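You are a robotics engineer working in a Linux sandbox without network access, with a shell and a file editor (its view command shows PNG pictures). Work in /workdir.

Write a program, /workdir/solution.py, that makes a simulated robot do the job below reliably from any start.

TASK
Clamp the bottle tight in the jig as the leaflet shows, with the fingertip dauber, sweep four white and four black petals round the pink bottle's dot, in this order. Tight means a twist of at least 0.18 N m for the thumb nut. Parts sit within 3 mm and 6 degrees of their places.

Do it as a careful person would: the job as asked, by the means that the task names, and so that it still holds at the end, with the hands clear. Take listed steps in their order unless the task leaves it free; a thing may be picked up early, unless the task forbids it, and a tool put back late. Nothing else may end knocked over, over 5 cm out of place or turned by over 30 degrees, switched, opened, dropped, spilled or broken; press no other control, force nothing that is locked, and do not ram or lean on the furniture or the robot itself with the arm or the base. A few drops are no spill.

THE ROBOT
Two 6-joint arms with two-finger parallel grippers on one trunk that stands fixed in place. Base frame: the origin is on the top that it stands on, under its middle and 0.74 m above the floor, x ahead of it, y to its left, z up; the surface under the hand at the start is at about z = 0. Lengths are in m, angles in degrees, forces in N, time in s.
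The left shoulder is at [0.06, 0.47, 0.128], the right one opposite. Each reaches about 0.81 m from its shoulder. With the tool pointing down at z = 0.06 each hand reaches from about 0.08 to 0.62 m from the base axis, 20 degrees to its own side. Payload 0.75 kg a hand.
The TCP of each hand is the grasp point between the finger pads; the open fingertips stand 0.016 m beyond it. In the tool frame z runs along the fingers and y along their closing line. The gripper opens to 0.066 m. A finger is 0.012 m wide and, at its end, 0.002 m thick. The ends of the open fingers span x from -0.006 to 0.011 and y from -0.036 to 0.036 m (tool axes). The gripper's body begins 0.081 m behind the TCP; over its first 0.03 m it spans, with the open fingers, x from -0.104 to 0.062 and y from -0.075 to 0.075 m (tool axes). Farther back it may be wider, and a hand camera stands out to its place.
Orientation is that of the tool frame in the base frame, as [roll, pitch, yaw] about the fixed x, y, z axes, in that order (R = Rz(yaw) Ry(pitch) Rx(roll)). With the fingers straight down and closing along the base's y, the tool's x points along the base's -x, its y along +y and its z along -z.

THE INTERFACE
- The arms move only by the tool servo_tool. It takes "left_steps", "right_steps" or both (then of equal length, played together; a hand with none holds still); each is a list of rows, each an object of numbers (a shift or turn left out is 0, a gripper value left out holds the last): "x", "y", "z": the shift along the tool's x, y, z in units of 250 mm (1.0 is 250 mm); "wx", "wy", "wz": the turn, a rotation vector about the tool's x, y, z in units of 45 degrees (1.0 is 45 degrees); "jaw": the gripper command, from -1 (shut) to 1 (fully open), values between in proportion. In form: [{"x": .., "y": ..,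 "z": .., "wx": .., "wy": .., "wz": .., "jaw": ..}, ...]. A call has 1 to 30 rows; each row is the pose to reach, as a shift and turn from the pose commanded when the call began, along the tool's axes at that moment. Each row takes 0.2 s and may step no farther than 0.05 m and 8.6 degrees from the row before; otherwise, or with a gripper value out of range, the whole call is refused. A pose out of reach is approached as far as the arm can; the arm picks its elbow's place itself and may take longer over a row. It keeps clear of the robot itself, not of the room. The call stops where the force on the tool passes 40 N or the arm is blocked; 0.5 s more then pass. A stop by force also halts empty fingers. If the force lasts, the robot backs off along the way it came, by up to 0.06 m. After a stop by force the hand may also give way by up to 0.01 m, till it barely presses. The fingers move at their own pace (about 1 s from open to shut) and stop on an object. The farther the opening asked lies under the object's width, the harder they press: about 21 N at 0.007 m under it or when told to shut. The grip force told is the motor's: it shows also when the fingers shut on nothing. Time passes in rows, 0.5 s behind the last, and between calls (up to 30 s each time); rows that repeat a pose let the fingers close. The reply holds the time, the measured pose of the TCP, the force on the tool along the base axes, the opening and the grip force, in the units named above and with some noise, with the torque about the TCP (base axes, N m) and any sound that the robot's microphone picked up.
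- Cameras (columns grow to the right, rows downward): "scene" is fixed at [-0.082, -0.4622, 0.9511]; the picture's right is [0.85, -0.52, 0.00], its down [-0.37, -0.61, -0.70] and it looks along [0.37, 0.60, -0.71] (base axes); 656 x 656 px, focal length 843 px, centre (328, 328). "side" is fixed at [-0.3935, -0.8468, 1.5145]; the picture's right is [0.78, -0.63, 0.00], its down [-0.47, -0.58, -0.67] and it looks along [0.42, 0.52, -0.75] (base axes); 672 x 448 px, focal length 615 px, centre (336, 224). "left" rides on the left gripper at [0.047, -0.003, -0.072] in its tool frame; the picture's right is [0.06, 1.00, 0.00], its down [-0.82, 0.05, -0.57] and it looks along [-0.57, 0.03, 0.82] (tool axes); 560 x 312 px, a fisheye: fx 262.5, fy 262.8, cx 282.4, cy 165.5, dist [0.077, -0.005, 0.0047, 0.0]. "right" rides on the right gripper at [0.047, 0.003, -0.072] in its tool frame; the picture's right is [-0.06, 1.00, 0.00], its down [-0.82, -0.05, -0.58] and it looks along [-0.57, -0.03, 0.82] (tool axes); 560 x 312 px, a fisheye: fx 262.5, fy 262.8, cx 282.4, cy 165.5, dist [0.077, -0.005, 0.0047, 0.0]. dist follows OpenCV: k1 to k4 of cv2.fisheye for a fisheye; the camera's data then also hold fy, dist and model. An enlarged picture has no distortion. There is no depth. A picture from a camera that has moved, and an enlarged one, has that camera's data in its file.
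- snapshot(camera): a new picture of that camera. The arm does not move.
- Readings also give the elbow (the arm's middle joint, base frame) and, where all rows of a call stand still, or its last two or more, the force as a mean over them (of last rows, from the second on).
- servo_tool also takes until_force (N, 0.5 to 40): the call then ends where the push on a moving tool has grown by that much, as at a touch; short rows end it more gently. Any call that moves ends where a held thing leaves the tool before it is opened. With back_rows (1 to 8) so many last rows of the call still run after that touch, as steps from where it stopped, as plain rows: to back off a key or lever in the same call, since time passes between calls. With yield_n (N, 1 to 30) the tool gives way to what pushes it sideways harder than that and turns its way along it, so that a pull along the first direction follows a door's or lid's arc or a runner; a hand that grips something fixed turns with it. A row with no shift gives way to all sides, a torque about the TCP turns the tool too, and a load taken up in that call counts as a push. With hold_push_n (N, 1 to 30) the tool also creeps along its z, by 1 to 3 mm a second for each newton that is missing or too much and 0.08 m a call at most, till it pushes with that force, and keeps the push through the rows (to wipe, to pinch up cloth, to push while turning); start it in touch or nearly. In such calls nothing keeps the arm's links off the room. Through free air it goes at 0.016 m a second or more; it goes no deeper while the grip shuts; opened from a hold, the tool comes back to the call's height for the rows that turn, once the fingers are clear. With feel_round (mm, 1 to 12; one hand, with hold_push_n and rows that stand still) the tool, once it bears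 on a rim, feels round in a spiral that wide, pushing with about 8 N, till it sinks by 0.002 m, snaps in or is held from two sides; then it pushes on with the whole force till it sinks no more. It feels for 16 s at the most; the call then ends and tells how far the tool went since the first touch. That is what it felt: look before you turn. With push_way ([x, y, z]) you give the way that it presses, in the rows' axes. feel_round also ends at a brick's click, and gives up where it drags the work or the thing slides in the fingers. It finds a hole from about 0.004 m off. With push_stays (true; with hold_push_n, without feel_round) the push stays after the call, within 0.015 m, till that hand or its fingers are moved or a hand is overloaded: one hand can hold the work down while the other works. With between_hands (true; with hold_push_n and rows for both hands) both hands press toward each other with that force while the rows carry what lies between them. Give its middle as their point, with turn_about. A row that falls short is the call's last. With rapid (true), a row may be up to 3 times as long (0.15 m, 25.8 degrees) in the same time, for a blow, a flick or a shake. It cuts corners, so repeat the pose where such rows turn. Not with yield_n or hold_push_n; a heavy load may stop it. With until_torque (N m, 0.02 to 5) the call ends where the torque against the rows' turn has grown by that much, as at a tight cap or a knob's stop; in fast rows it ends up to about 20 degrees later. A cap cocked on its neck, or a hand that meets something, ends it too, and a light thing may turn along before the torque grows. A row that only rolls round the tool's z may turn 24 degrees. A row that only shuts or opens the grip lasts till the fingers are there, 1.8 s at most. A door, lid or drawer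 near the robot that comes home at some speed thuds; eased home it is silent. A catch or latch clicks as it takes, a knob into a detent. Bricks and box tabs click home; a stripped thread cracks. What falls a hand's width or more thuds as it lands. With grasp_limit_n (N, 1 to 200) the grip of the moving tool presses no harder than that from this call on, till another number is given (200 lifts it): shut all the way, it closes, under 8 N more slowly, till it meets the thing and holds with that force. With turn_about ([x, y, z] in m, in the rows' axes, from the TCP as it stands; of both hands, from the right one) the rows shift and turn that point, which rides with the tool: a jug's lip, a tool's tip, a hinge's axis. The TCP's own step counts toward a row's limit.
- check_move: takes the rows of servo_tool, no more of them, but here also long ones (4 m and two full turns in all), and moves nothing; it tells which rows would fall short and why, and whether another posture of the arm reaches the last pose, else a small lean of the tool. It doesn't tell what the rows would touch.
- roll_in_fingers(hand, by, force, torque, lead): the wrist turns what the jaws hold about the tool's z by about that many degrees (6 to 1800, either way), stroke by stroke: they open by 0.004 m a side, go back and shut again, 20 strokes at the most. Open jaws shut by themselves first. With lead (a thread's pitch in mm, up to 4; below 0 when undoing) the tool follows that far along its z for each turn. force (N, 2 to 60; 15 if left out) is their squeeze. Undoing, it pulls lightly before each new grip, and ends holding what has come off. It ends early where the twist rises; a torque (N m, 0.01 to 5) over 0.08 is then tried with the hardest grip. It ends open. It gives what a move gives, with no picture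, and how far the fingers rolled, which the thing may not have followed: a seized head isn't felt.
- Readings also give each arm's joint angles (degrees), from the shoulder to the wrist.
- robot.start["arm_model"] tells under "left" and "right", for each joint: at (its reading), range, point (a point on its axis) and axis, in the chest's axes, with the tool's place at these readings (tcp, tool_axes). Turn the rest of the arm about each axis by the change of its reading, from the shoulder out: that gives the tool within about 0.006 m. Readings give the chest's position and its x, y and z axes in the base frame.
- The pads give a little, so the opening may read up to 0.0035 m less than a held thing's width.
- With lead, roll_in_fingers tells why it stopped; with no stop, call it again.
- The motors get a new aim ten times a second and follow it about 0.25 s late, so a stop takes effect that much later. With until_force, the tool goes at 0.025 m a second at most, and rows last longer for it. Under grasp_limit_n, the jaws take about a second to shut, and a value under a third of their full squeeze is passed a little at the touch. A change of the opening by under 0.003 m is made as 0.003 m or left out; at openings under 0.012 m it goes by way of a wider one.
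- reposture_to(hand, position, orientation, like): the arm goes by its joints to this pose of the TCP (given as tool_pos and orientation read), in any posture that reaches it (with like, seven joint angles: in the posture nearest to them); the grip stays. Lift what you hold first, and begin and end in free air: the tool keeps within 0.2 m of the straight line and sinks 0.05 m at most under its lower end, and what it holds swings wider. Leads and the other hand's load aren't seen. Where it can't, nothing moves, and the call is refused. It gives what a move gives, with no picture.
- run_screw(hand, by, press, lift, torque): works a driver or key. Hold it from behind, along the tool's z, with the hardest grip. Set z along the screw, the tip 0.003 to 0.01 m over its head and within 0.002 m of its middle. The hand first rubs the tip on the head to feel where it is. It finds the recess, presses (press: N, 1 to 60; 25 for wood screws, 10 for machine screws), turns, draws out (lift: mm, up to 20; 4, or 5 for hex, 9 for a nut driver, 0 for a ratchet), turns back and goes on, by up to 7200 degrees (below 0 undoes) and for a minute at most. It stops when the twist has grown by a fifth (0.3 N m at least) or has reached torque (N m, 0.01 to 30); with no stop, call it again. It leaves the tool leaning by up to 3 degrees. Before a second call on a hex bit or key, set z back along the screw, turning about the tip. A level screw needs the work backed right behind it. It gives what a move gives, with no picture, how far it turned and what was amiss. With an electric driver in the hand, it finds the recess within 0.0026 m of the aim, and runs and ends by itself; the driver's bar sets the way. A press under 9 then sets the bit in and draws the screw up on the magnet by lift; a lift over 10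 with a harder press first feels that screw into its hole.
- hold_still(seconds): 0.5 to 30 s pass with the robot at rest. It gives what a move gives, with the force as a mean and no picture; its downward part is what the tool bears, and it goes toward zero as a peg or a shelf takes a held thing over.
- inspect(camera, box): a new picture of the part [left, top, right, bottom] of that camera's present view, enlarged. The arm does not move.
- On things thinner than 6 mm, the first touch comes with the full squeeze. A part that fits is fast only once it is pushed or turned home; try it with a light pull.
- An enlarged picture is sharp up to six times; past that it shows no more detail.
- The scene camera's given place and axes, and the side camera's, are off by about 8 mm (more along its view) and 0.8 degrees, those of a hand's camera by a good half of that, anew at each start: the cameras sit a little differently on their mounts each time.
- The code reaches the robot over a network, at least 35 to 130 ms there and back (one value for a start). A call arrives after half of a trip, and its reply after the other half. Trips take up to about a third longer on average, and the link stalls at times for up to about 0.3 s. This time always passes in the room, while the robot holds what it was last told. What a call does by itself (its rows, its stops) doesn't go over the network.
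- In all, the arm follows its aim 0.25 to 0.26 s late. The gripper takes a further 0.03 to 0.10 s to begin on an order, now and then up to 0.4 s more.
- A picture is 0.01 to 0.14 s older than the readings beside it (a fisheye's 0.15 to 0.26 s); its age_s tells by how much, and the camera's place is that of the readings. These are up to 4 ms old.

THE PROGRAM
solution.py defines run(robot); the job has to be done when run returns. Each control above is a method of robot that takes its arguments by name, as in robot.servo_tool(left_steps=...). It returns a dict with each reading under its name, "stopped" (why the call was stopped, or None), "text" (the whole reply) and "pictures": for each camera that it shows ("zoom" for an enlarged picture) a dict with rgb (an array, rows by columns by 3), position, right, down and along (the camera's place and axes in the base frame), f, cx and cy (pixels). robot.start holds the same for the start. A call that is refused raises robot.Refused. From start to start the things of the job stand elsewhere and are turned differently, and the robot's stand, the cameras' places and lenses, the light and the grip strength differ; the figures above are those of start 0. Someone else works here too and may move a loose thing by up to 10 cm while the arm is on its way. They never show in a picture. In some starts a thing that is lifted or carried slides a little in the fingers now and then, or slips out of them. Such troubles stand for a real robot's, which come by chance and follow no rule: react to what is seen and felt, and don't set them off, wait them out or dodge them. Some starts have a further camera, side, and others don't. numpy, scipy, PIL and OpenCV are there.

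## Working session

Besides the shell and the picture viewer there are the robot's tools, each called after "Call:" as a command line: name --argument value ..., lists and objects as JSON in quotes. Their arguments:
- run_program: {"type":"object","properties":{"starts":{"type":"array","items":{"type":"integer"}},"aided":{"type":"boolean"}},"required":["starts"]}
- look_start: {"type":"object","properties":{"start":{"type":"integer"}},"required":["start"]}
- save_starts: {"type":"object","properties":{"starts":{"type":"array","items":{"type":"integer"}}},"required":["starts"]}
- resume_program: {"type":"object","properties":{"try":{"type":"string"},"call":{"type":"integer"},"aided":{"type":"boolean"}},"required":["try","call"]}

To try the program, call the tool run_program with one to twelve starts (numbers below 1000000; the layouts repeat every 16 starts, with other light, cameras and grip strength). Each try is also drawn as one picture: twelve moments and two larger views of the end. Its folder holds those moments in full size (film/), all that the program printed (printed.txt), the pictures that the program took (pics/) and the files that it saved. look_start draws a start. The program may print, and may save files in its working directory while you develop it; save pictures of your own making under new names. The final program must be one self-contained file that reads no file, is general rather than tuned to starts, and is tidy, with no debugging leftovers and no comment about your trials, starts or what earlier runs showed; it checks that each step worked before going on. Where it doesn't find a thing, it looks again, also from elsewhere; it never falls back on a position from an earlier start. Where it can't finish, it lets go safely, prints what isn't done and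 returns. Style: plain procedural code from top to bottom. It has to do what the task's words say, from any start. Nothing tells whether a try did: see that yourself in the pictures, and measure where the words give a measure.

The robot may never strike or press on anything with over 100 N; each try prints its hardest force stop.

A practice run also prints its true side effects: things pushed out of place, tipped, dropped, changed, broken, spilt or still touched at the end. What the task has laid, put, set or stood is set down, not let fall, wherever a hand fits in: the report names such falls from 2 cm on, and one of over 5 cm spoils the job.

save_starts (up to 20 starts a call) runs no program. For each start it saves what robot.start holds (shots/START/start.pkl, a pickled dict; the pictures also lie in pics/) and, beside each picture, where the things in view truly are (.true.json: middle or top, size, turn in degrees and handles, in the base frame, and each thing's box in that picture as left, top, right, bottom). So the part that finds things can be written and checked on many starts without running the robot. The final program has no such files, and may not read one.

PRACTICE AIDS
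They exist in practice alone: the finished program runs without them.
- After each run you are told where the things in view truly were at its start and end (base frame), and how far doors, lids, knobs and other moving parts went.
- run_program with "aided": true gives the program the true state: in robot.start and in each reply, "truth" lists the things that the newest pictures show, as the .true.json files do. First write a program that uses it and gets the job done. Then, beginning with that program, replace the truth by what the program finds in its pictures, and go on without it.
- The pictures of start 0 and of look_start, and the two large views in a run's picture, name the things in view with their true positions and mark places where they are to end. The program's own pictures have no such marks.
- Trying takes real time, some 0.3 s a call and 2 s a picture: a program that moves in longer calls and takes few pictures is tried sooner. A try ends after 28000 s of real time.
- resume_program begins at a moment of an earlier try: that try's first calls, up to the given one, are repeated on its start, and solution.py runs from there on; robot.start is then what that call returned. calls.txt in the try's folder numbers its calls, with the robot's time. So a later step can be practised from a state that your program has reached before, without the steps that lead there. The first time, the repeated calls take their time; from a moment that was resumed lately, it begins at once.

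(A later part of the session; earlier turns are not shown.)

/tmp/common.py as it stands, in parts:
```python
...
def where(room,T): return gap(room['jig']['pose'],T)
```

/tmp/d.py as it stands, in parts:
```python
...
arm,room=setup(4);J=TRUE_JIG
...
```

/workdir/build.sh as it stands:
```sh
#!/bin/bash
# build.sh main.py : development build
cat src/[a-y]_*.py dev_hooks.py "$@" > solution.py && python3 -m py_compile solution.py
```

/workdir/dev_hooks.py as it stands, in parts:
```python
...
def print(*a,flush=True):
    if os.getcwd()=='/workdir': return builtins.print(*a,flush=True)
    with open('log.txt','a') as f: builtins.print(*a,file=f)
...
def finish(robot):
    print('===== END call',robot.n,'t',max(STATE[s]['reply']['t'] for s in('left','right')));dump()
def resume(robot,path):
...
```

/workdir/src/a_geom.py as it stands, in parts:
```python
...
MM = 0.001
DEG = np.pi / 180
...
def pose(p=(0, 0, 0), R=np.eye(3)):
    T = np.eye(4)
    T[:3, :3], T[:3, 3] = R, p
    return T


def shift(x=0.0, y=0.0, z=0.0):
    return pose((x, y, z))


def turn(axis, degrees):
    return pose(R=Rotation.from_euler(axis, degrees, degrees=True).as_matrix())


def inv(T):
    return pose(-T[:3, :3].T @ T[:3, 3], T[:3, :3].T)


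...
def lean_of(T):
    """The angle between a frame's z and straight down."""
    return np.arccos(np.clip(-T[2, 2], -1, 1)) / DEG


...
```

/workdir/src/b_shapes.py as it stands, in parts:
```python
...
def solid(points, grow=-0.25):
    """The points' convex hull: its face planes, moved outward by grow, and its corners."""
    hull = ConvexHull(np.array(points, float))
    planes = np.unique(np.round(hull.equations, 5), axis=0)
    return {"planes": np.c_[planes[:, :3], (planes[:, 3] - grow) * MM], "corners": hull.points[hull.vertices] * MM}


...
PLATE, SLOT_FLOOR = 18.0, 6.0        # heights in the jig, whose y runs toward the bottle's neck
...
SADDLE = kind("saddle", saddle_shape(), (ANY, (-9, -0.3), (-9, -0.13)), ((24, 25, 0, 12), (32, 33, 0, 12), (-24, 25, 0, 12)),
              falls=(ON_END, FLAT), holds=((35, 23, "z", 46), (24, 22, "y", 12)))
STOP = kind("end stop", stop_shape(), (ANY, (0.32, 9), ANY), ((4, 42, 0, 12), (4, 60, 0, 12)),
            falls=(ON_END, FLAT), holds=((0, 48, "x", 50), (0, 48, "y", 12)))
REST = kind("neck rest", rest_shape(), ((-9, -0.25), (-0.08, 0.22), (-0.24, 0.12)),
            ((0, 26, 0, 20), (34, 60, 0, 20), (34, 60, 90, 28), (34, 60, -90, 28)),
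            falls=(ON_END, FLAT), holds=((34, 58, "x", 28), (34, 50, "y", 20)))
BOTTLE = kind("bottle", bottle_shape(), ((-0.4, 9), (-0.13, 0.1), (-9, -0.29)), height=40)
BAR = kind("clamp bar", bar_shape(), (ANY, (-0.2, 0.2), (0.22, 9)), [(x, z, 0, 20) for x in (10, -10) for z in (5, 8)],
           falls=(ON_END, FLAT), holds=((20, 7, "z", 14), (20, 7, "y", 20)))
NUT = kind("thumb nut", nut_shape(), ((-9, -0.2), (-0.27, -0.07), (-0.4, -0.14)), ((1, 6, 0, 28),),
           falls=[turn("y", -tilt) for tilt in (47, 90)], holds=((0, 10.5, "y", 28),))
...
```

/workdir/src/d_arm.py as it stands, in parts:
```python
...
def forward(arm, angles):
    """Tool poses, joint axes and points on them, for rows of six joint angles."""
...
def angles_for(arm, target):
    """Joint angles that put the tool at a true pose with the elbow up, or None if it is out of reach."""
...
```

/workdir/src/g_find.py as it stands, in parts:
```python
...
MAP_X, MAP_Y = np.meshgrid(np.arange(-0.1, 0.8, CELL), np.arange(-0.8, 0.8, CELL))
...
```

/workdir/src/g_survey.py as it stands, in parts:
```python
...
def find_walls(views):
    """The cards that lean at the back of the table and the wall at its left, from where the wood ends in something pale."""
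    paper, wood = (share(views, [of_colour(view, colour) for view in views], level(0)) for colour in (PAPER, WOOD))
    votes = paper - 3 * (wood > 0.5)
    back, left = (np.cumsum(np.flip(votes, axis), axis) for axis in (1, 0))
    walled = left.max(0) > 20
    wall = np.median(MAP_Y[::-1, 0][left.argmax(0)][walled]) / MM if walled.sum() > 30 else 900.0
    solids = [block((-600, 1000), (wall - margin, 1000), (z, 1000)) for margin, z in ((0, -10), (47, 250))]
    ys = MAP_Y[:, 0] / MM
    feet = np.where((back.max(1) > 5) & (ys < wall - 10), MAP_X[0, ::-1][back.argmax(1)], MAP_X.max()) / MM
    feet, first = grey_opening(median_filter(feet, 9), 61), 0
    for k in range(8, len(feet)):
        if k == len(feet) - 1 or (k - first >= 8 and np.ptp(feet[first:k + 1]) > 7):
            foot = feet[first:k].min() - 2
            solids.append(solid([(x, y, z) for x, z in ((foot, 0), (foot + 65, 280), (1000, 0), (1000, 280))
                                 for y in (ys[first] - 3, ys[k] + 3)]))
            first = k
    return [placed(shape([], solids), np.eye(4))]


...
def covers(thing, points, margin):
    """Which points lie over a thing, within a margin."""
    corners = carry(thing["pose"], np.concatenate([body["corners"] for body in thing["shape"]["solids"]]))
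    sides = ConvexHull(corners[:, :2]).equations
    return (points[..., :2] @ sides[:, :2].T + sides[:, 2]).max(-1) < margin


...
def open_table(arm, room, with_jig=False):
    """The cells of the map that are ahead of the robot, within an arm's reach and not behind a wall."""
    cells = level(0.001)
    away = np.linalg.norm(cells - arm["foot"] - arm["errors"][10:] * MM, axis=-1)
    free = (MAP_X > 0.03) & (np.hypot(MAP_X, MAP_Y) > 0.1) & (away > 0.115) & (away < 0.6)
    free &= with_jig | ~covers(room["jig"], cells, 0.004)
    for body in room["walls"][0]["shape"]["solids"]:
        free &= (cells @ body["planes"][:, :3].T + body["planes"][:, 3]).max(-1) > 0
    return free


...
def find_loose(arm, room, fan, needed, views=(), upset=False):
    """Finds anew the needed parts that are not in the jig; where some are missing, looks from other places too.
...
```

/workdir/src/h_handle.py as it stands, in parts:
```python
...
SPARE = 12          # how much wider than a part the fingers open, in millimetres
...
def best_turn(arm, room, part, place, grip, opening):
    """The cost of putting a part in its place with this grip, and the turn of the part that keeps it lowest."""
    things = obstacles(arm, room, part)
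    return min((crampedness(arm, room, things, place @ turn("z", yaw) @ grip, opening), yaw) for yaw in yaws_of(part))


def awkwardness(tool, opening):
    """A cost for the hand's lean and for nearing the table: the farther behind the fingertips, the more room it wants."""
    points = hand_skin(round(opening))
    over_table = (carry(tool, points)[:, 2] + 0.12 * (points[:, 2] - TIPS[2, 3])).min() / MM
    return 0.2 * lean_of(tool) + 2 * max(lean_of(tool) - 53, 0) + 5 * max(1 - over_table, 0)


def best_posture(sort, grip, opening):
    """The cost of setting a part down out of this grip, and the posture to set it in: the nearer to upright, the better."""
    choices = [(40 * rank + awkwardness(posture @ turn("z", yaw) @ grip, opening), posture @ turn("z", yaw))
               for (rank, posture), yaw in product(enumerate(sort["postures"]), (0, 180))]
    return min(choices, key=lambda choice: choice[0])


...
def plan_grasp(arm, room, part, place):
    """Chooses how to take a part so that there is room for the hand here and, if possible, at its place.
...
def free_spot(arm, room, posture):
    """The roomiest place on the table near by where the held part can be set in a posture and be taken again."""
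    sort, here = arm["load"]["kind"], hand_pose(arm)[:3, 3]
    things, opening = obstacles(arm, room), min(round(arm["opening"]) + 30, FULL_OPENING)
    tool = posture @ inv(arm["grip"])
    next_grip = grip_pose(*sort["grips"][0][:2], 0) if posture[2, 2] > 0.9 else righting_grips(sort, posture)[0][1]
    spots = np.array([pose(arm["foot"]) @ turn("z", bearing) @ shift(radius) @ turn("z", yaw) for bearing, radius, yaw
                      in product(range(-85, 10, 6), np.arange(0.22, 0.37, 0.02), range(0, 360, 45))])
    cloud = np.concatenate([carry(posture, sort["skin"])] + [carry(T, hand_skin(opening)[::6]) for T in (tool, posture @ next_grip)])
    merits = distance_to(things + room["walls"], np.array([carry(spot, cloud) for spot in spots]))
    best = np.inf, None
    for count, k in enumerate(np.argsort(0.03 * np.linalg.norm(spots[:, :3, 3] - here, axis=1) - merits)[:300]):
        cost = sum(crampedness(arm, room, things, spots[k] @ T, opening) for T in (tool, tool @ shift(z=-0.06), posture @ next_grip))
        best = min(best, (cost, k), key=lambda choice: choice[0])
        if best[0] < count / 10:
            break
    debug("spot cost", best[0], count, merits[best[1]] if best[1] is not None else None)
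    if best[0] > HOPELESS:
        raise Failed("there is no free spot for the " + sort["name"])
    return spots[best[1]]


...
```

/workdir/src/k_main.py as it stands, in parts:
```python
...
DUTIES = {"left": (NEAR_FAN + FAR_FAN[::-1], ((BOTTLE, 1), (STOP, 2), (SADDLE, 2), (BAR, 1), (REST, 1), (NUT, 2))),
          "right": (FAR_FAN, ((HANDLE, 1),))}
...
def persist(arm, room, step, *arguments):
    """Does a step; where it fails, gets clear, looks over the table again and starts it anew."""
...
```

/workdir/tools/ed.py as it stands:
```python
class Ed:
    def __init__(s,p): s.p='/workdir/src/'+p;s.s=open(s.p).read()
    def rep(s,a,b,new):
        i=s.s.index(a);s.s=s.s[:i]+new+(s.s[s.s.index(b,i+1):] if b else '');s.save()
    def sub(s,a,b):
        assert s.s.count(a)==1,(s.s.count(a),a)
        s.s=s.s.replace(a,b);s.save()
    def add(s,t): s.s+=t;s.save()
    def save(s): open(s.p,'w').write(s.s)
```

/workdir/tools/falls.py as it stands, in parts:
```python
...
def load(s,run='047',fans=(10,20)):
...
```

```bash
cd /workdir; cat > /tmp/t11.py <<'E'
# plans for fallen parts, offline
import sys,time;sys.path.insert(0,'/workdir/tools')
from falls import *
st=pickle.load(open('/workdir/runs/047_start1/state_07.pkl','rb'));room,arm=st['room'],st['left']
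kinds={k['name']:k for k in(SADDLE,STOP,REST,BOTTLE,BAR,NUT)}
for p in room['parts']: p['kind']=kinds[p['kind']['name']];p['shape']=p['kind']['shape']
allparts=room['parts']
for sort,seat in ((SADDLE,(0,-105,6)),(STOP,(0,154,6)),(REST,(0,90,18)),(BAR,(0,90,92)),(NUT,(36,90,113))):
    place=room['jig']['pose']@pose(np.array(seat)*MM)
    part=[p for p in allparts if p['kind'] is sort][0]
    ps=sort['postures'][1:]+([shift(z=.017)@turn('y',180)] if sort is NUT else [])
    for k,P in enumerate(ps):
        for yaw in (20,110):
            print('=====',sort['name'],k+1,yaw)
            part['pose']=room['jig']['pose']@shift(0.02,0.25)@turn('z',yaw)@P
            room['parts']=[p for p in allparts if p is part or np.linalg.norm(p['pose'][:2,3]-part['pose'][:2,3])>0.1]
            for step in range(4):
                t=time.time();arm['load']=None
                cost,_,grip,width=plan_grasp(arm,room,part,place)
                if grip is None: print('NO GRIP');break
                arm['load'],arm['grip'],arm['opening']=part,inv(grip),width
                arm['angles']=angles_for(arm,shift(z=.03)@part['pose']@grip);arm['read']=forward(arm,arm['angles'])[0][0];arm['fix']=np.zeros(6)
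                c,_=best_turn(arm,room,part,place,grip,width+SPARE)
                if c<30 and abs(arm['grip'][1,2])<np.sin(7*DEG) and lean_of(arm['grip'])<36: print('  -> into the jig, lean %.0f'%lean_of(grip));break
                posture=best_posture(sort,grip,width+SPARE)[1]
                try: spot=free_spot(arm,room,posture)
                except Failed as f: print(f);break
                part['pose']=spot@posture
                print('  set at',where(room,spot)[[0,1,5]],'tilt %.0f'%(180-lean_of(posture)),'%.0f s'%(time.time()-t))
    part['pose']=part['guess']
E
time python3 /tmp/t11.py 2>&1 | cut -c1-190
```

```text
===== saddle 1 20
righting [ 41.38 257.78  40.    15.69 -89.    15.69] 18.9 12 (np.float64(37.50000000005134), np.float64(52.5))
spot cost 3.3801479513076127 39 0.045
  set at [-145.78   61.56  153.2 ] tilt 0 5 s
grasp [-145.78   61.56  153.2 ] 1.2 0 (0, 0, 0)
  -> into the jig, lean 0
===== saddle 1 110
righting [ 12.22 271.38  40.    83.74 -58.63  83.74] 18.6 12 (np.float64(37.50000000004502), np.float64(52.5))
spot cost 3.3801479513076127 38 0.045
  set at [-145.78   61.56  153.2 ] tilt 0 5 s
grasp [-145.78   61.56  153.2 ] 1.2 0 (0, 0, 0)
  -> into the jig, lean 0
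===== saddle 2 20
righting [ 12.22 271.38   6.    89.    15.69  15.69] 74.0 46 (np.float64(37.50000000005135), np.float64(52.500000000000014))
spot cost 2.8701278451669476 29 0.04443011553741724
  set at [-219.8   126.95   96.2 ] tilt 90 4 s
righting [-222.26  149.57   40.     64.7    72.1   -64.7 ] 18.4 12 (np.float64(37.5), np.float64(52.5))
spot cost 3.6023243605895456 37 0.045
  set at [-211.16   47.42  141.2 ] tilt 0 4 s
grasp [-211.16   47.42  141.2 ] 1.2 0 (0, 0, 0)
  -> into the jig, lean 0
===== saddle 2 110
righting [ -1.38 242.22   6.    58.63  83.74  83.74] 89.5 46 (np.float64(37.50000000004502), np.float64(52.5))
spot cost 12.709107359893965 128 0.036344825777028404
  set at [-206.85    7.66   51.2 ] tilt 90 13 s
righting [-192.59   25.38   40.     96.72   46.34  -96.72] 18.6 12 (np.float64(37.5), np.float64(52.5))
spot cost 3.528693210389214 36 0.045
  set at [-206.85    7.66  141.2 ] tilt 0 4 s
grasp [-206.85    7.66  141.2 ] 1.2 0 (0, 0, 0)
  -> into the jig, lean 0
===== end stop 1 20
righting [ 56.65 263.34  25.    15.69 -89.    15.69] 19.9 12 (np.float64(45.00000000005132), np.float64(45.00000000000001))
spot cost 3.7892796976618444 38 0.045
  set at [  28.37  308.28 -101.8 ] tilt 0 4 s
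grasp [  28.37  308.28 -101.8 ] 1.3 180 (0, 0, 0)
  -> into the jig, lean 0
===== end stop 1 110
righting [  6.66 286.65  25.    83.74 -58.63  83.74] 45.7 12 (np.float64(1.2074182697257333e-06), np.float64(0.0))
spot cost 0.8837082689194424 12 0.045
  set at [-158.27   99.56   63.2 ] tilt 90 3 s
righting [-140.68  134.37   25.     49.17  -79.92   49.17] 18.5 12 (np.float64(37.5), np.float64(52.5))
spot cost 3.0275219384537913 31 0.045
  set at [-186.55   91.87   57.2 ] tilt 0 4 s
grasp [-186.55   91.87   57.2 ] 0.8 0 (0, 0, 0)
  -> into the jig, lean 0
===== end stop 2 20
righting [  6.66 286.65   6.    89.    15.69  15.69] 71.1 50 (np.float64(22.500000000045034), np.float64(67.5))
spot cost 3.1107063411349007 32 0.045
  set at [-182.33   72.32  102.2 ] tilt 0 5 s
grasp [-182.33   72.32  102.2 ] 0.5 0 (0, 0, 0)
  -> into the jig, lean 0
===== end stop 2 110
righting [-16.65 236.66   6.    58.63  83.74  83.74] 96.5 50 (np.float64(15.000000000051386), np.float64(15.000000000000018))
spot cost 6.407879569719306 65 0.034230163057635675
  set at [-211.16   47.42  141.2 ] tilt 90 7 s
righting [-235.6    17.03    6.     36.93  104.86  104.86] 27.6 50 (np.float64(37.5), np.float64(52.5))
spot cost 2.935243014448254 30 0.045
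  set at [-211.16   47.42   96.2 ] tilt 0 4 s
grasp [-211.16   47.42   96.2 ] 0.5 0 (0, 0, 0)
  -> into the jig, lean 0
===== neck rest 1 20
righting [ 54.77 262.65  48.    15.69 -89.    15.69] 18.9 20 (np.float64(37.50000000005134), np.float64(52.5))
spot cost 3.8602391531705234 39 0.045
  set at [ 12.96 339.26 -95.8 ] tilt 0 5 s
grasp [ 12.96 339.26 -95.8 ] 3.0 180 (1, 0, 0)
  -> into the jig, lean 0
===== neck rest 1 110
righting [  7.35 284.77  48.    83.74 -58.63  83.74] 18.6 20 (np.float64(37.50000000004502), np.float64(52.5))
spot cost 3.270799764423791 33 0.045
  set at [-178.1    52.78  147.2 ] tilt 0 4 s
grasp [-178.1    52.78  147.2 ] 2.6 0 (1, 0, 0)
  -> into the jig, lean 0
===== neck rest 2 20
righting [  7.35 284.77  10.    89.    15.69  15.69] 38.2 28 (np.float64(37.50000000004502), np.float64(52.5))
spot cost 3.057501677538184 31 0.04357276322246541
  set at [ 12.96 339.26 174.2 ] tilt 0 4 s
grasp [ 12.96 339.26 174.2 ] 2.1 0 (1, 0, 0)
  -> into the jig, lean 0
===== neck rest 2 110
righting [-14.77 237.35  10.    58.63  83.74  83.74] 59.1 28 (np.float64(37.499999999948685), np.float64(52.5))
spot cost 2.9858426912586364 30 0.045
  set at [-178.1    52.78  102.2 ] tilt 0 4 s
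grasp [-178.1    52.78  102.2 ] 2.2 0 (1, 0, 0)
  -> into the jig, lean 0
===== clamp bar 1 20
righting [ 26.58 252.39  48.    15.69 -89.    15.69] 23.9 20 (np.float64(45.00000000005132), np.float64(45.00000000000001))
spot cost 6.769022704234793 68 0.04444453095790604
  set at [   8.79  312.37 -101.8 ] tilt 0 6 s
grasp [   8.79  312.37 -101.8 ] 1.4 180 (0, 0, 0)
  -> into the jig, lean 0
===== clamp bar 1 110
righting [ 17.61 256.58  48.    83.74 -58.63  83.74] 23.7 20 (np.float64(45.000000000044984), np.float64(45.00000000000001))
spot cost 6.113788295422636 62 0.045
  set at [-182.33   72.32  147.2 ] tilt 0 6 s
grasp [-182.33   72.32  147.2 ] 1.1 0 (0, 0, 0)
  -> into the jig, lean 0
===== clamp bar 2 20
righting [ 17.61 256.58  10.    89.    15.69  15.69] 61.0 14 (np.float64(37.50000000005135), np.float64(52.500000000000014))
spot cost 2.9288183803417973 80 0.045
  set at [-221.96  146.84   96.2 ] tilt 90 7 s
righting [-222.72  153.8    48.     64.7    72.1   -64.7 ] 23.5 20 (np.float64(44.999999999999986), np.float64(45.00000000000001))
spot cost 6.569887333906761 67 0.045
  set at [-213.32   67.3     6.2 ] tilt 0 6 s
grasp [-213.32   67.3     6.2 ] 1.4 0 (0, 0, 0)
  -> into the jig, lean 0
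===== clamp bar 2 110
righting [ 13.42 247.61  10.    58.63  83.74  83.74] 60.8 14 (np.float64(37.50000000004502), np.float64(52.5))
spot cost 3.3787994132434536 51 0.045
  set at [-217.64  107.07 -128.8 ] tilt 90 5 s
righting [-222.03  101.62   48.    -39.96   83.42   39.96] 24.0 20 (np.float64(44.999999999999986), np.float64(45.00000000000001))
spot cost 6.376596673770912 64 0.045
  set at [-213.32   67.3   141.2 ] tilt 0 6 s
grasp [-213.32   67.3   141.2 ] 1.1 0 (0, 0, 0)
  -> into the jig, lean 0
===== thumb nut 1 20
righting [ 25.84 252.13   6.27   8.2  -46.51  18.86] 10.5 28 (np.float64(32.00000000005135), np.float64(15.000000000000018))
  -> into the jig, lean 15
===== thumb nut 1 110
righting [ 17.87 255.84   6.27  44.75 -31.34 102.93] 10.1 28 (np.float64(32.00000000004503), np.float64(15.000000000000018))
  -> into the jig, lean 15
===== thumb nut 2 20
righting [ 27.99 252.91  13.7   15.69 -89.    15.69] 22.9 28 (np.float64(37.50000000005134), np.float64(52.5))
spot cost 3.3793408458379504 34 0.045
  set at [-173.87   33.23  147.2 ] tilt 0 3 s
grasp [-173.87   33.23  147.2 ] 0.2 300 (0, 0, 0)
  -> into the jig, lean 0
===== thumb nut 2 110
righting [ 17.09 257.99  13.7   83.74 -58.63  83.74] 53.1 28 (np.float64(7.500000000045092), np.float64(35.50000000000003))
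spot cost 2.2950701272304346 23 0.045
  set at [-209.01   27.54   51.2 ] tilt 47 3 s
righting [-205.11   32.38    6.27   20.97  -43.76   48.22] 10.1 28 (np.float64(32.000000000000014), np.float64(15.000000000000018))
  -> into the jig, lean 15
===== thumb nut 3 20
righting [ 20.   250.    17.   -31.26 177.27   0.  ] 106.1 28 (np.float64(37.50000000005136), np.float64(52.500000000000014))
spot cost 3.0150685713678365 31 0.04400893636300099
  set at [-209.01   27.54   51.2 ] tilt 90 4 s
righting [-203.68   34.16   13.7    39.96  -83.42   39.96] 22.6 28 (np.float64(37.5), np.float64(52.5))
spot cost 3.3288576324292616 34 0.045
  set at [-206.85    7.66  141.2 ] tilt 0 3 s
grasp [-206.85    7.66  141.2 ] 0.2 300 (0, 0, 0)
  -> into the jig, lean 0
===== thumb nut 3 110
righting [  20.    250.     17.   -147.45  103.24    0.  ] 105.7 28 (np.float64(37.50000000004503), np.float64(52.500000000000014))
spot cost 3.0150685713678365 31 0.04400893636300099
  set at [-209.01   27.54   51.2 ] tilt 90 4 s
righting [-203.68   34.16   13.7    39.96  -83.42   39.96] 22.6 28 (np.float64(37.5), np.float64(52.5))
spot cost 3.3288576324292616 34 0.045
  set at [-206.85    7.66  141.2 ] tilt 0 4 s
grasp [-206.85    7.66  141.2 ] 0.2 300 (0, 0, 0)
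  -> into the jig, lean 0
real	2m20.429s
user	2m33.336s
sys	0m0.400s
```

View /workdir/start0/pics/000_side.png

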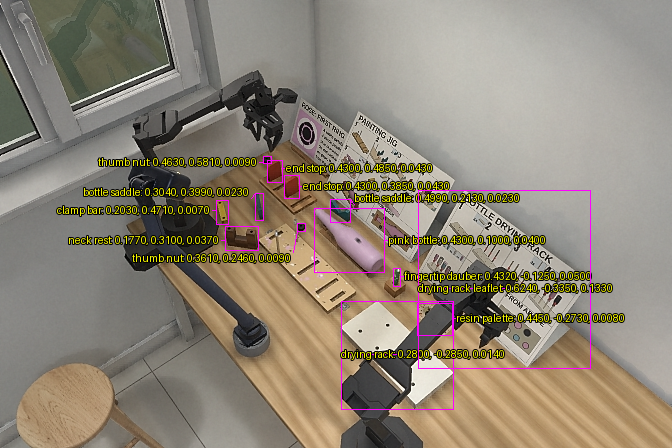

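```bash
cd /workdir; ls shots | head -30; python3 - <<'E'
import pickle,cv2,numpy as np,glob
fs=sorted(glob.glob('shots/*/start.pkl'))[:40]
ims=[]
for f in fs:
    s=pickle.load(open(f,'rb'))
    if 'side' in s['pictures'] and len(ims)<2:
        a=s['pictures']['scene']['rgb'];b=s['pictures']['side']['rgb'][100:448,60:408]
        ims.append(np.hstack([a,cv2.resize(b,(656,656))]));print(f)
cv2.imwrite('/tmp/m.png',np.vstack(ims)[...,::-1])
E
```

```text
0
1
10
11
12
13
14
15
2
3
4
5
6
7
8
9
shots/0/start.pkl
shots/1/start.pkl
```

View /tmp/m.png

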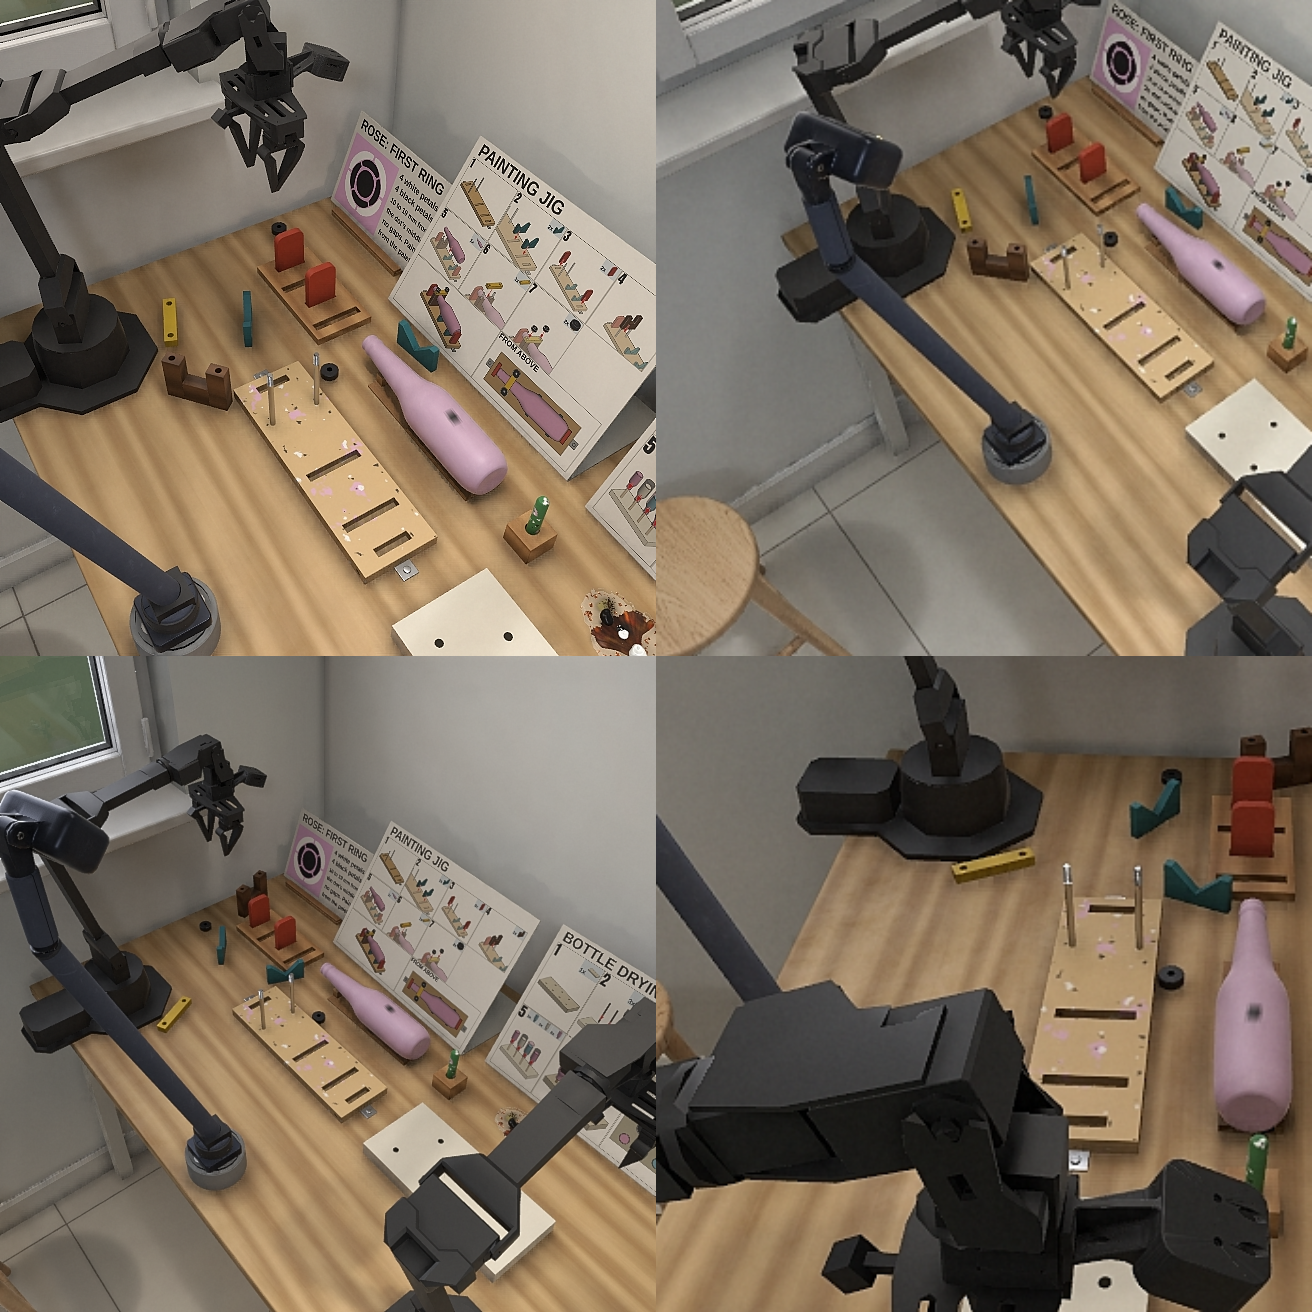

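```bash
cd /workdir; python3 - <<'E'
import sys;sys.path.insert(0,'/workdir/tools')
from ed import Ed
e=Ed('g_survey.py')
e.sub('''    """The cards that lean at the back of the table and the wall at its left, from where the wood ends in something pale."""''',
'''    """The robot's trunk, and, from where the wood ends in something pale, the wall at the left and the cards at the back."""''')
e.sub('''    ys = MAP_Y[:, 0] / MM
''','''    solids.append(solid([(x, y, z) for x, z in ((70, -10), (70, 90), (0, 400), (-300, -10), (-300, 400)) for y in (-70, 70)]))
    ys = MAP_Y[:, 0] / MM
''')
e.sub("(MAP_X > 0.03) & (np.hypot(MAP_X, MAP_Y) > 0.1) & (away","(MAP_X > 0) & (away")
e=Ed('h_handle.py')
e.sub("2 * max(lean_of(tool) - 53, 0)","4 * max(lean_of(tool) - 53, 0)")
e.sub("range(-85, 10, 6)","range(-79, 10, 6)")
E
cat > /tmp/x4.py <<'E'

def run(robot):
    robot,left,right,room=resume(robot,'/workdir/runs/046_start23/state_08.pkl')
    room['walls'][0]['shape']['solids'].append(solid([(x, y, z) for x, z in ((70, -10), (70, 90), (0, 400), (-300, -10), (-300, 400)) for y in (-70, 70)]))
    room['parts']=[p for p in room['parts'] if not covers(room['jig'],p['pose'][:3,3],0)]
    try:
        find_loose(left,room,*DUTIES['left'],upset=True)
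        for y in (-105, -15):
            persist(left, room, fit_part, SADDLE, (0, y, SLOT_FLOOR), 12)
    except Failed as f: print('Stopped',f)
    finally: finish(robot)
E
./build.sh tools/common.py /tmp/x4.py
```

```text
(no output)
```

Call:
resume_program --try "046_start23" --call 119 --aided true

```text
start 23: the program ran to its end; ended at 804 s after 368 calls; force stops 0; side effects: none; picture: runs/051_start23/film.png
truly, at the start (base frame, m): bottle saddle middle [0.32, 0.441, 0.023], turned 58.0 degrees; end stop middle [0.43, 0.485, 0.043], turned -90.0 degrees; bottle saddle middle [0.219, 0.518, 0.023], turned 6.0 degrees; end stop middle [0.43, 0.385, 0.043], turned -90.0 degrees; neck rest middle [0.122, 0.347, 0.037], turned 133.0 degrees; clamp bar middle [0.502, 0.534, 0.007], turned -178.0 degrees; pink bottle middle [0.43, 0.1, 0.04], turned 0.0 degrees; thumb nut middle [0.22, 0.357, 0.009], turned -105.0 degrees; thumb nut middle [0.167, 0.181, 0.009], turned 65.0 degrees; fingertip dauber middle [0.432, -0.125, 0.05], turned -90.0 degrees; drying rack middle [0.28, -0.285, 0.014], turned -90.0 degrees; drying rack leaflet middle [0.624, -0.335, 0.133], turned -90.0 degrees; jig leaflet middle [0.632, 0.143, 0.133], turned -90.0 degrees; resin palette middle [0.462, -0.232, 0.008], turned 90.0 degrees
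truly, at the end (base frame, m): bottle saddle middle [0.275, 0.095, 0.029], turned 90.0 degrees; end stop middle [0.43, 0.485, 0.043], turned -90.0 degrees; bottle saddle middle [0.275, 0.005, 0.029], turned -90.0 degrees; end stop middle [0.43, 0.385, 0.043], turned -90.0 degrees; neck rest middle [0.122, 0.347, 0.037], turned 133.0 degrees; clamp bar middle [0.502, 0.534, 0.007], turned -178.0 degrees; pink bottle middle [0.43, 0.1, 0.04], turned 0.0 degrees; thumb nut middle [0.22, 0.357, 0.009], turned -105.0 degrees; thumb nut middle [0.167, 0.181, 0.009], turned 65.0 degrees; fingertip dauber middle [0.432, -0.125, 0.05], turned -90.0 degrees; drying rack middle [0.28, -0.285, 0.014], turned -90.0 degrees; jig leaflet middle [0.632, 0.143, 0.133], turned -90.0 degrees; resin palette middle [0.462, -0.232, 0.008], turned 90.0 degrees; drying rack leaflet middle [0.624, -0.335, 0.133], turned -90.0 degrees
```

```bash
cd /workdir; grep -v "jig match\|\[k0\|located\|postures" runs/051_start23/log.txt | cut -c1-170
```

```text
    bottle [154.34  -8.33  40.    -0.    -0.   -90.09] peak 0.88 score 1.00
    end stop [ 155.07  275.75    4.     -0.     -0.   -178.58] peak 0.72 score 0.81
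    end stop [ 155.58  376.33    4.     -0.     -0.   -179.46] peak 0.70 score 0.83
    saddle [ 46.91 320.59   4.54  34.77 112.34 104.96] peak 0.79 score 0.80
    saddle [-56.95 407.98  -0.    -0.     0.   -83.65] peak 0.75 score 0.81
    clamp bar [227.08 423.93  -0.    -0.     0.    92.11] peak 0.87 score 0.90
    neck rest [-153.21  237.25   -0.     -0.      0.     43.88] peak 0.76 score 0.89
    thumb nut [-108.91   70.55   -0.     -0.      0.      0.11] peak 0.71 score 0.82
    thumb nut [-55.28 246.97  -0.    -0.     0.    48.53] peak 0.70 score 0.86
===== 1 fit_part saddle (0, -105, 6.0) 12 attempt 0 call 140 t 286.1
grasp [-56.95 407.98 -83.65] 1.6 0 (0, 0, 0)
righting [ 46.91 320.59   4.54  34.77 112.34 104.96] 111.1 46 (np.float64(4.143552740416822), np.float64(0.0))
way with 2 vias; gaps [20.   16.74  9.7   9.77]
saddle match 1.00 of 219 [-0.22  1.19 -0.76 -0.29 -0.05 -0.22]
saddle match 0.96 of 273 [ 0.3  -0.22  0.8  -0.47 -0.05  0.27]
settled [-0.67  0.89  0.69 -0.25 -0.12 -0.3 ]
closed 10.8 27.9
load match 0.93 of 190 [ 0.05  0.77  0.49  0.12  0.09 -0.36]
load match 0.92 of 188 [-0.12  0.02  0.18 -0.07 -0.04  0.03]
fetched 0.7037477664026559 [-0.    0.01 -1.  ] [-19.4   -0.27  40.54]
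way with 2 vias; gaps [19.99 20.   20.   20.  ]
load match 0.98 of 188 [ 0.3  -0.01 -0.05 -0.64  2.49 -0.19]
load match 0.97 of 188 [ 0.36 -0.07 -0.51  0.37  0.09  0.01]
eased 43 [-0.2   0.47  0.85  0.37 -0.02 -0.18] [-0.2 -2.3 12.7]
load match 0.99 of 164 [-0.53  0.16  0.65 -0.6  -0.15  0.13]
seen [-1.11 -0.02  0.16 -0.18  0.13 -0.28]
saddle match 0.92 of 195 [-0.81  0.07 -0.24  0.29  0.04 -0.25]
SEATED saddle [-0.81  0.07 -0.24  0.29  0.04 -0.25]
===== 2 fit_part saddle (0, -15, 6.0) 12 attempt 0 call 220 t 396.3
righting [ 46.91 320.59   4.54  34.77 112.34 104.96] 103.5 46 (np.float64(37.040245854985834), np.float64(52.5))
way with 6 vias; gaps [20.   20.   16.64 10.51 11.84  6.44 -4.09 -9.6 ]
saddle match 0.97 of 210 [ 0.24  1.47 -0.69 -4.15 -0.86  0.02]
saddle match 0.98 of 207 [ 0.12  0.06 -0.02 -0.1   0.01 -0.13]
settled [ 22.98  13.43 -36.36  -3.09  -0.01   4.3 ]
Trouble: the hand does not get to the saddle
way with 2 vias; gaps [-4.41  3.98 11.63 20.  ]
    bottle [154.84  -7.8   40.    -0.    -0.   -90.11] peak 0.88 score 1.03
    end stop [ 155.53  274.87    4.     -0.     -0.   -179.26] peak 0.73 score 0.82
    end stop [ 155.58  375.72    4.     -0.     -0.   -179.74] peak 0.70 score 0.81
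    saddle [ 46.02 320.51   6.12  34.93 113.33 102.93] peak 0.81 score 0.81
    clamp bar [227.17 423.93  -0.    -0.     0.    91.88] peak 0.87 score 0.86
    neck rest [-153.19  236.91    0.     -0.      0.     43.5 ] peak 0.76 score 0.87
    thumb nut [-55.25 246.64  -0.    -0.     0.    30.09] peak 0.72 score 0.87
    thumb nut [-108.02   70.5     0.     -0.      0.     54.9 ] peak 0.71 score 0.84
===== 3 fit_part saddle (0, -15, 6.0) 12 attempt 1 call 294 t 485.6
righting [ 46.02 320.51   6.12  34.93 113.33 102.93] 105.2 46 (np.float64(37.930831856603675), np.float64(52.5))
way with 6 vias; gaps [20.   20.   20.   12.46  6.85  0.98 -7.51 -8.36]
saddle match 1.00 of 228 [ 0.04 -0.3  -0.83 -6.36  0.09  1.34]
saddle match 0.98 of 229 [ 0.    0.18 -0.06 -0.43 -0.1   0.1 ]
settled [ 27.21  26.22 -42.62  -4.97   2.28   9.64]
Trouble: the hand does not get to the saddle
way with 3 vias; gaps [-5.01 -1.97  5.63 19.79 20.  ]
    bottle [154.82  -7.88  40.    -0.    -0.   -90.07] peak 0.88 score 1.02
    end stop [ 155.39  275.19    4.     -0.     -0.   -178.87] peak 0.73 score 0.82
    end stop [ 155.12  375.68    4.     -0.     -0.   -179.19] peak 0.70 score 0.81
    saddle [ 46.36 320.97   5.32  36.49 111.39 106.  ] peak 0.81 score 0.82
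    clamp bar [227.12 424.21  -0.    -0.     0.    91.91] peak 0.87 score 0.85
    neck rest [-153.11  236.68   -0.     -0.      0.     44.78] peak 0.76 score 0.85
    thumb nut [-107.99   71.39   -0.     -0.      0.     78.12] peak 0.70 score 0.83
    thumb nut [-55.43 247.11  -0.    -0.     0.   -15.94] peak 0.69 score 0.85
===== 4 fit_part saddle (0, -15, 6.0) 12 attempt 2 call 369 t 605.1
righting [ 46.36 320.97   5.32  36.49 111.39 106.  ] 95.6 46 (np.float64(3.991510187809784), np.float64(0.0))
saddle match 0.98 of 217 [ 0.93 -0.35 -1.6  -2.65 -0.43 -2.  ]
saddle match 0.99 of 213 [ 0.05 -0.18 -0.29 -0.42  0.15 -0.14]
settled [ 0.19  0.32 -0.65 -0.16  0.01  0.34]
closed 44.8 28.0
load match 1.00 of 173 [-0.58  0.3  -1.12 -0.52 -0.1  -0.12]
load match 0.99 of 174 [-0.19  0.07  0.16  0.12 -0.19  0.13]
fetched 564.8357689414579 [ 0.01  1.   -0.  ] [-32.18 -22.81  13.1 ]
spot cost 5.931430845312965 60 0.011919024558500035
set aside at [ 20.97 281.43  -0.     0.     0.   115.59] 89.99999999999999 0.3916623500939882
way with 1 vias; gaps [ 8. 20. 20.]
load match 0.99 of 173 [-0.11 -0.07  0.2  -0.06 -0.1   0.01]
load match 0.99 of 173 [ 0.12 -0.   -0.18 -0.29  0.2  -0.03]
down [-0.14 -0.92  1.23  0.01 -0.03  0.11]
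righting [  1.36 271.83   6.    55.15  87.75  87.75] 67.3 46 (np.float64(37.499999999999986), np.float64(52.500000000000014))
way with 0 vias; gaps [20.    8.69]
saddle match 1.00 of 147 [ 1.6  -0.46  0.68  0.55 -0.36  0.89]
saddle match 0.99 of 142 [-0.19 -0.21 -0.72 -0.3  -0.11 -0.19]
settled [ 0.56  0.15 -1.07 -0.13  0.19  0.15]
closed 44.8 27.4
load match 0.99 of 117 [ 1.05  0.19 -0.19 -0.03 -0.57  0.26]
load match 0.99 of 117 [ 0.05 -0.02 -0.03  0.2  -0.29  0.16]
load match 1.00 of 116 [-0.04 -0.01  0.2   0.4   0.02  0.16]
fetched 596.6082296581549 [-0.01  1.    0.01] [ 31.92 -23.06  36.09]
spot cost 3.569438136379747 42 0.017576598860571647
set aside at [ 20.97 281.43  -0.     0.     0.   115.59] 89.99999999999999 51.47367908668706
way with 1 vias; gaps [20. 20. 20.]
load match 0.97 of 118 [ 0.   -0.22 -0.06  0.54 -0.84  0.18]
load match 0.99 of 118 [ 0.07 -0.01 -0.24  0.02 -0.4   0.18]
down [ 1.26 -0.84 -0.81 -0.45 -0.05  0.25]
righting [ 11.27 303.4   40.    49.9   79.61 -49.9 ] 18.6 12 (np.float64(37.499999999999986), np.float64(52.5))
way with 1 vias; gaps [20.   20.    9.82]
saddle match 0.89 of 191 [ 1.22  2.34 -0.72 -1.15  0.25 -0.37]
saddle match 0.97 of 80 [-0.52 -0.18  0.74 -0.22 -0.93  0.69]
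settled [ 0.62 -0.01  0.94 -0.01  0.39  0.04]
closed 11.1 28.2
load match 0.98 of 44 [-0.13  0.08 -0.27  0.22  0.16  0.08]
load match 0.98 of 44 [ 0.25  0.04  0.19  0.05  0.28 -0.12]
fetched 42.05493008351975 [-0.79  0.   -0.61] [35.34  0.15  2.83]
spot cost 3.926079677975446 40 0.02126100595445979
set aside at [ 39.84 274.78  -0.    -0.     0.    70.59] 0.0 52.556136117613036
way with 0 vias; gaps [17.5 20. ]
load match 0.93 of 44 [-0.48  0.03 -0.14  0.03 -0.43 -0.06]
load match 0.93 of 44 [-0.06  0.03 -0.04  0.01 -0.07 -0.06]
down [-0.52 -1.32  0.07 -0.11 -0.2  -0.19]
grasp [ 40.92 273.85  70.4 ] 1.6 0 (0, 0, 0)
way with 2 vias; gaps [14.4  17.07 20.   20.  ]
saddle match 1.00 of 221 [-1.13 -1.01 -1.05  0.23  0.15 -0.09]
saddle match 1.00 of 219 [ 0.1   0.54  0.45 -0.04  0.18 -0.09]
settled [ 0.27 -0.2  -0.26  0.15 -0.2  -0.23]
closed 10.8 28.4
load match 0.99 of 190 [-0.55 -0.36 -0.43 -0.33 -0.52 -0.14]
load match 0.95 of 190 [-0.3   0.    0.32  0.15 -0.12 -0.05]
fetched 0.6513653355738228 [ 0.01 -0.01 -1.  ] [-21.37   0.04  40.44]
way with 1 vias; gaps [20. 20. 20.]
load match 0.94 of 190 [-0.16 -0.01  0.23  0.18  0.27  0.01]
load match 0.92 of 191 [ 0.13 -0.02 -0.33  0.04 -0.04  0.01]
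eased 22 [-0.43 -0.35  0.43  0.07  0.15  0.09] [-1.3  0.9 11.2]
load match 0.95 of 169 [ 0.19 -0.02 -0.31  0.16  0.01 -0.11]
seen [-0.29 -0.07  0.1   0.19  0.06  0.18]
saddle match 0.97 of 200 [ 0.19  0.22 -0.04  0.49 -0.27  0.3 ]
SEATED saddle [ 0.19  0.22 -0.04  0.49 -0.27  0.3 ]
===== END call 487 t 804.2
```

```bash
cd /workdir && ls && wc -l src/* && cat build.sh && cat /tmp/x4.py && ls runs | tail -20
```

```text
__pycache__
build.sh
dev.py
dev_hooks.py
dev_vis.py
last.sh
mont.py
pics
runs
shots
solution.py
src
start0
step.sh
sum.sh
tools
zs.py
    68 src/a_geom.py
   209 src/b_shapes.py
   282 src/c_vision.py
   197 src/d_arm.py
   144 src/e_plan.py
   115 src/f_look.py
    95 src/g_find.py
   237 src/g_survey.py
   478 src/h_handle.py
    88 src/i_nuts.py
   280 src/j_paint.py
   133 src/k_main.py
  2326 total
#!/bin/bash
# build.sh main.py : development build
cat src/[a-y]_*.py dev_hooks.py "$@" > solution.py && python3 -m py_compile solution.py

def run(robot):
    robot,left,right,room=resume(robot,'/workdir/runs/046_start23/state_08.pkl')
    room['walls'][0]['shape']['solids'].append(solid([(x, y, z) for x, z in ((70, -10), (70, 90), (0, 400), (-300, -10), (-300, 400)) for y in (-70, 70)]))
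    room['parts']=[p for p in room['parts'] if not covers(room['jig'],p['pose'][:3,3],0)]
    try:
        find_loose(left,room,*DUTIES['left'],upset=True)
        for y in (-105, -15):
            persist(left, room, fit_part, SADDLE, (0, y, SLOT_FLOOR), 12)
    except Failed as f: print('Stopped',f)
    finally: finish(robot)
046_start20
046_start21
046_start22
046_start23
046_start24
046_start25
046_start26
046_start27
047_start0
047_start1
047_start2
047_start3
047_start4
047_start5
047_start6
047_start9
048_start27
049_start27
050_start27
051_start23
```

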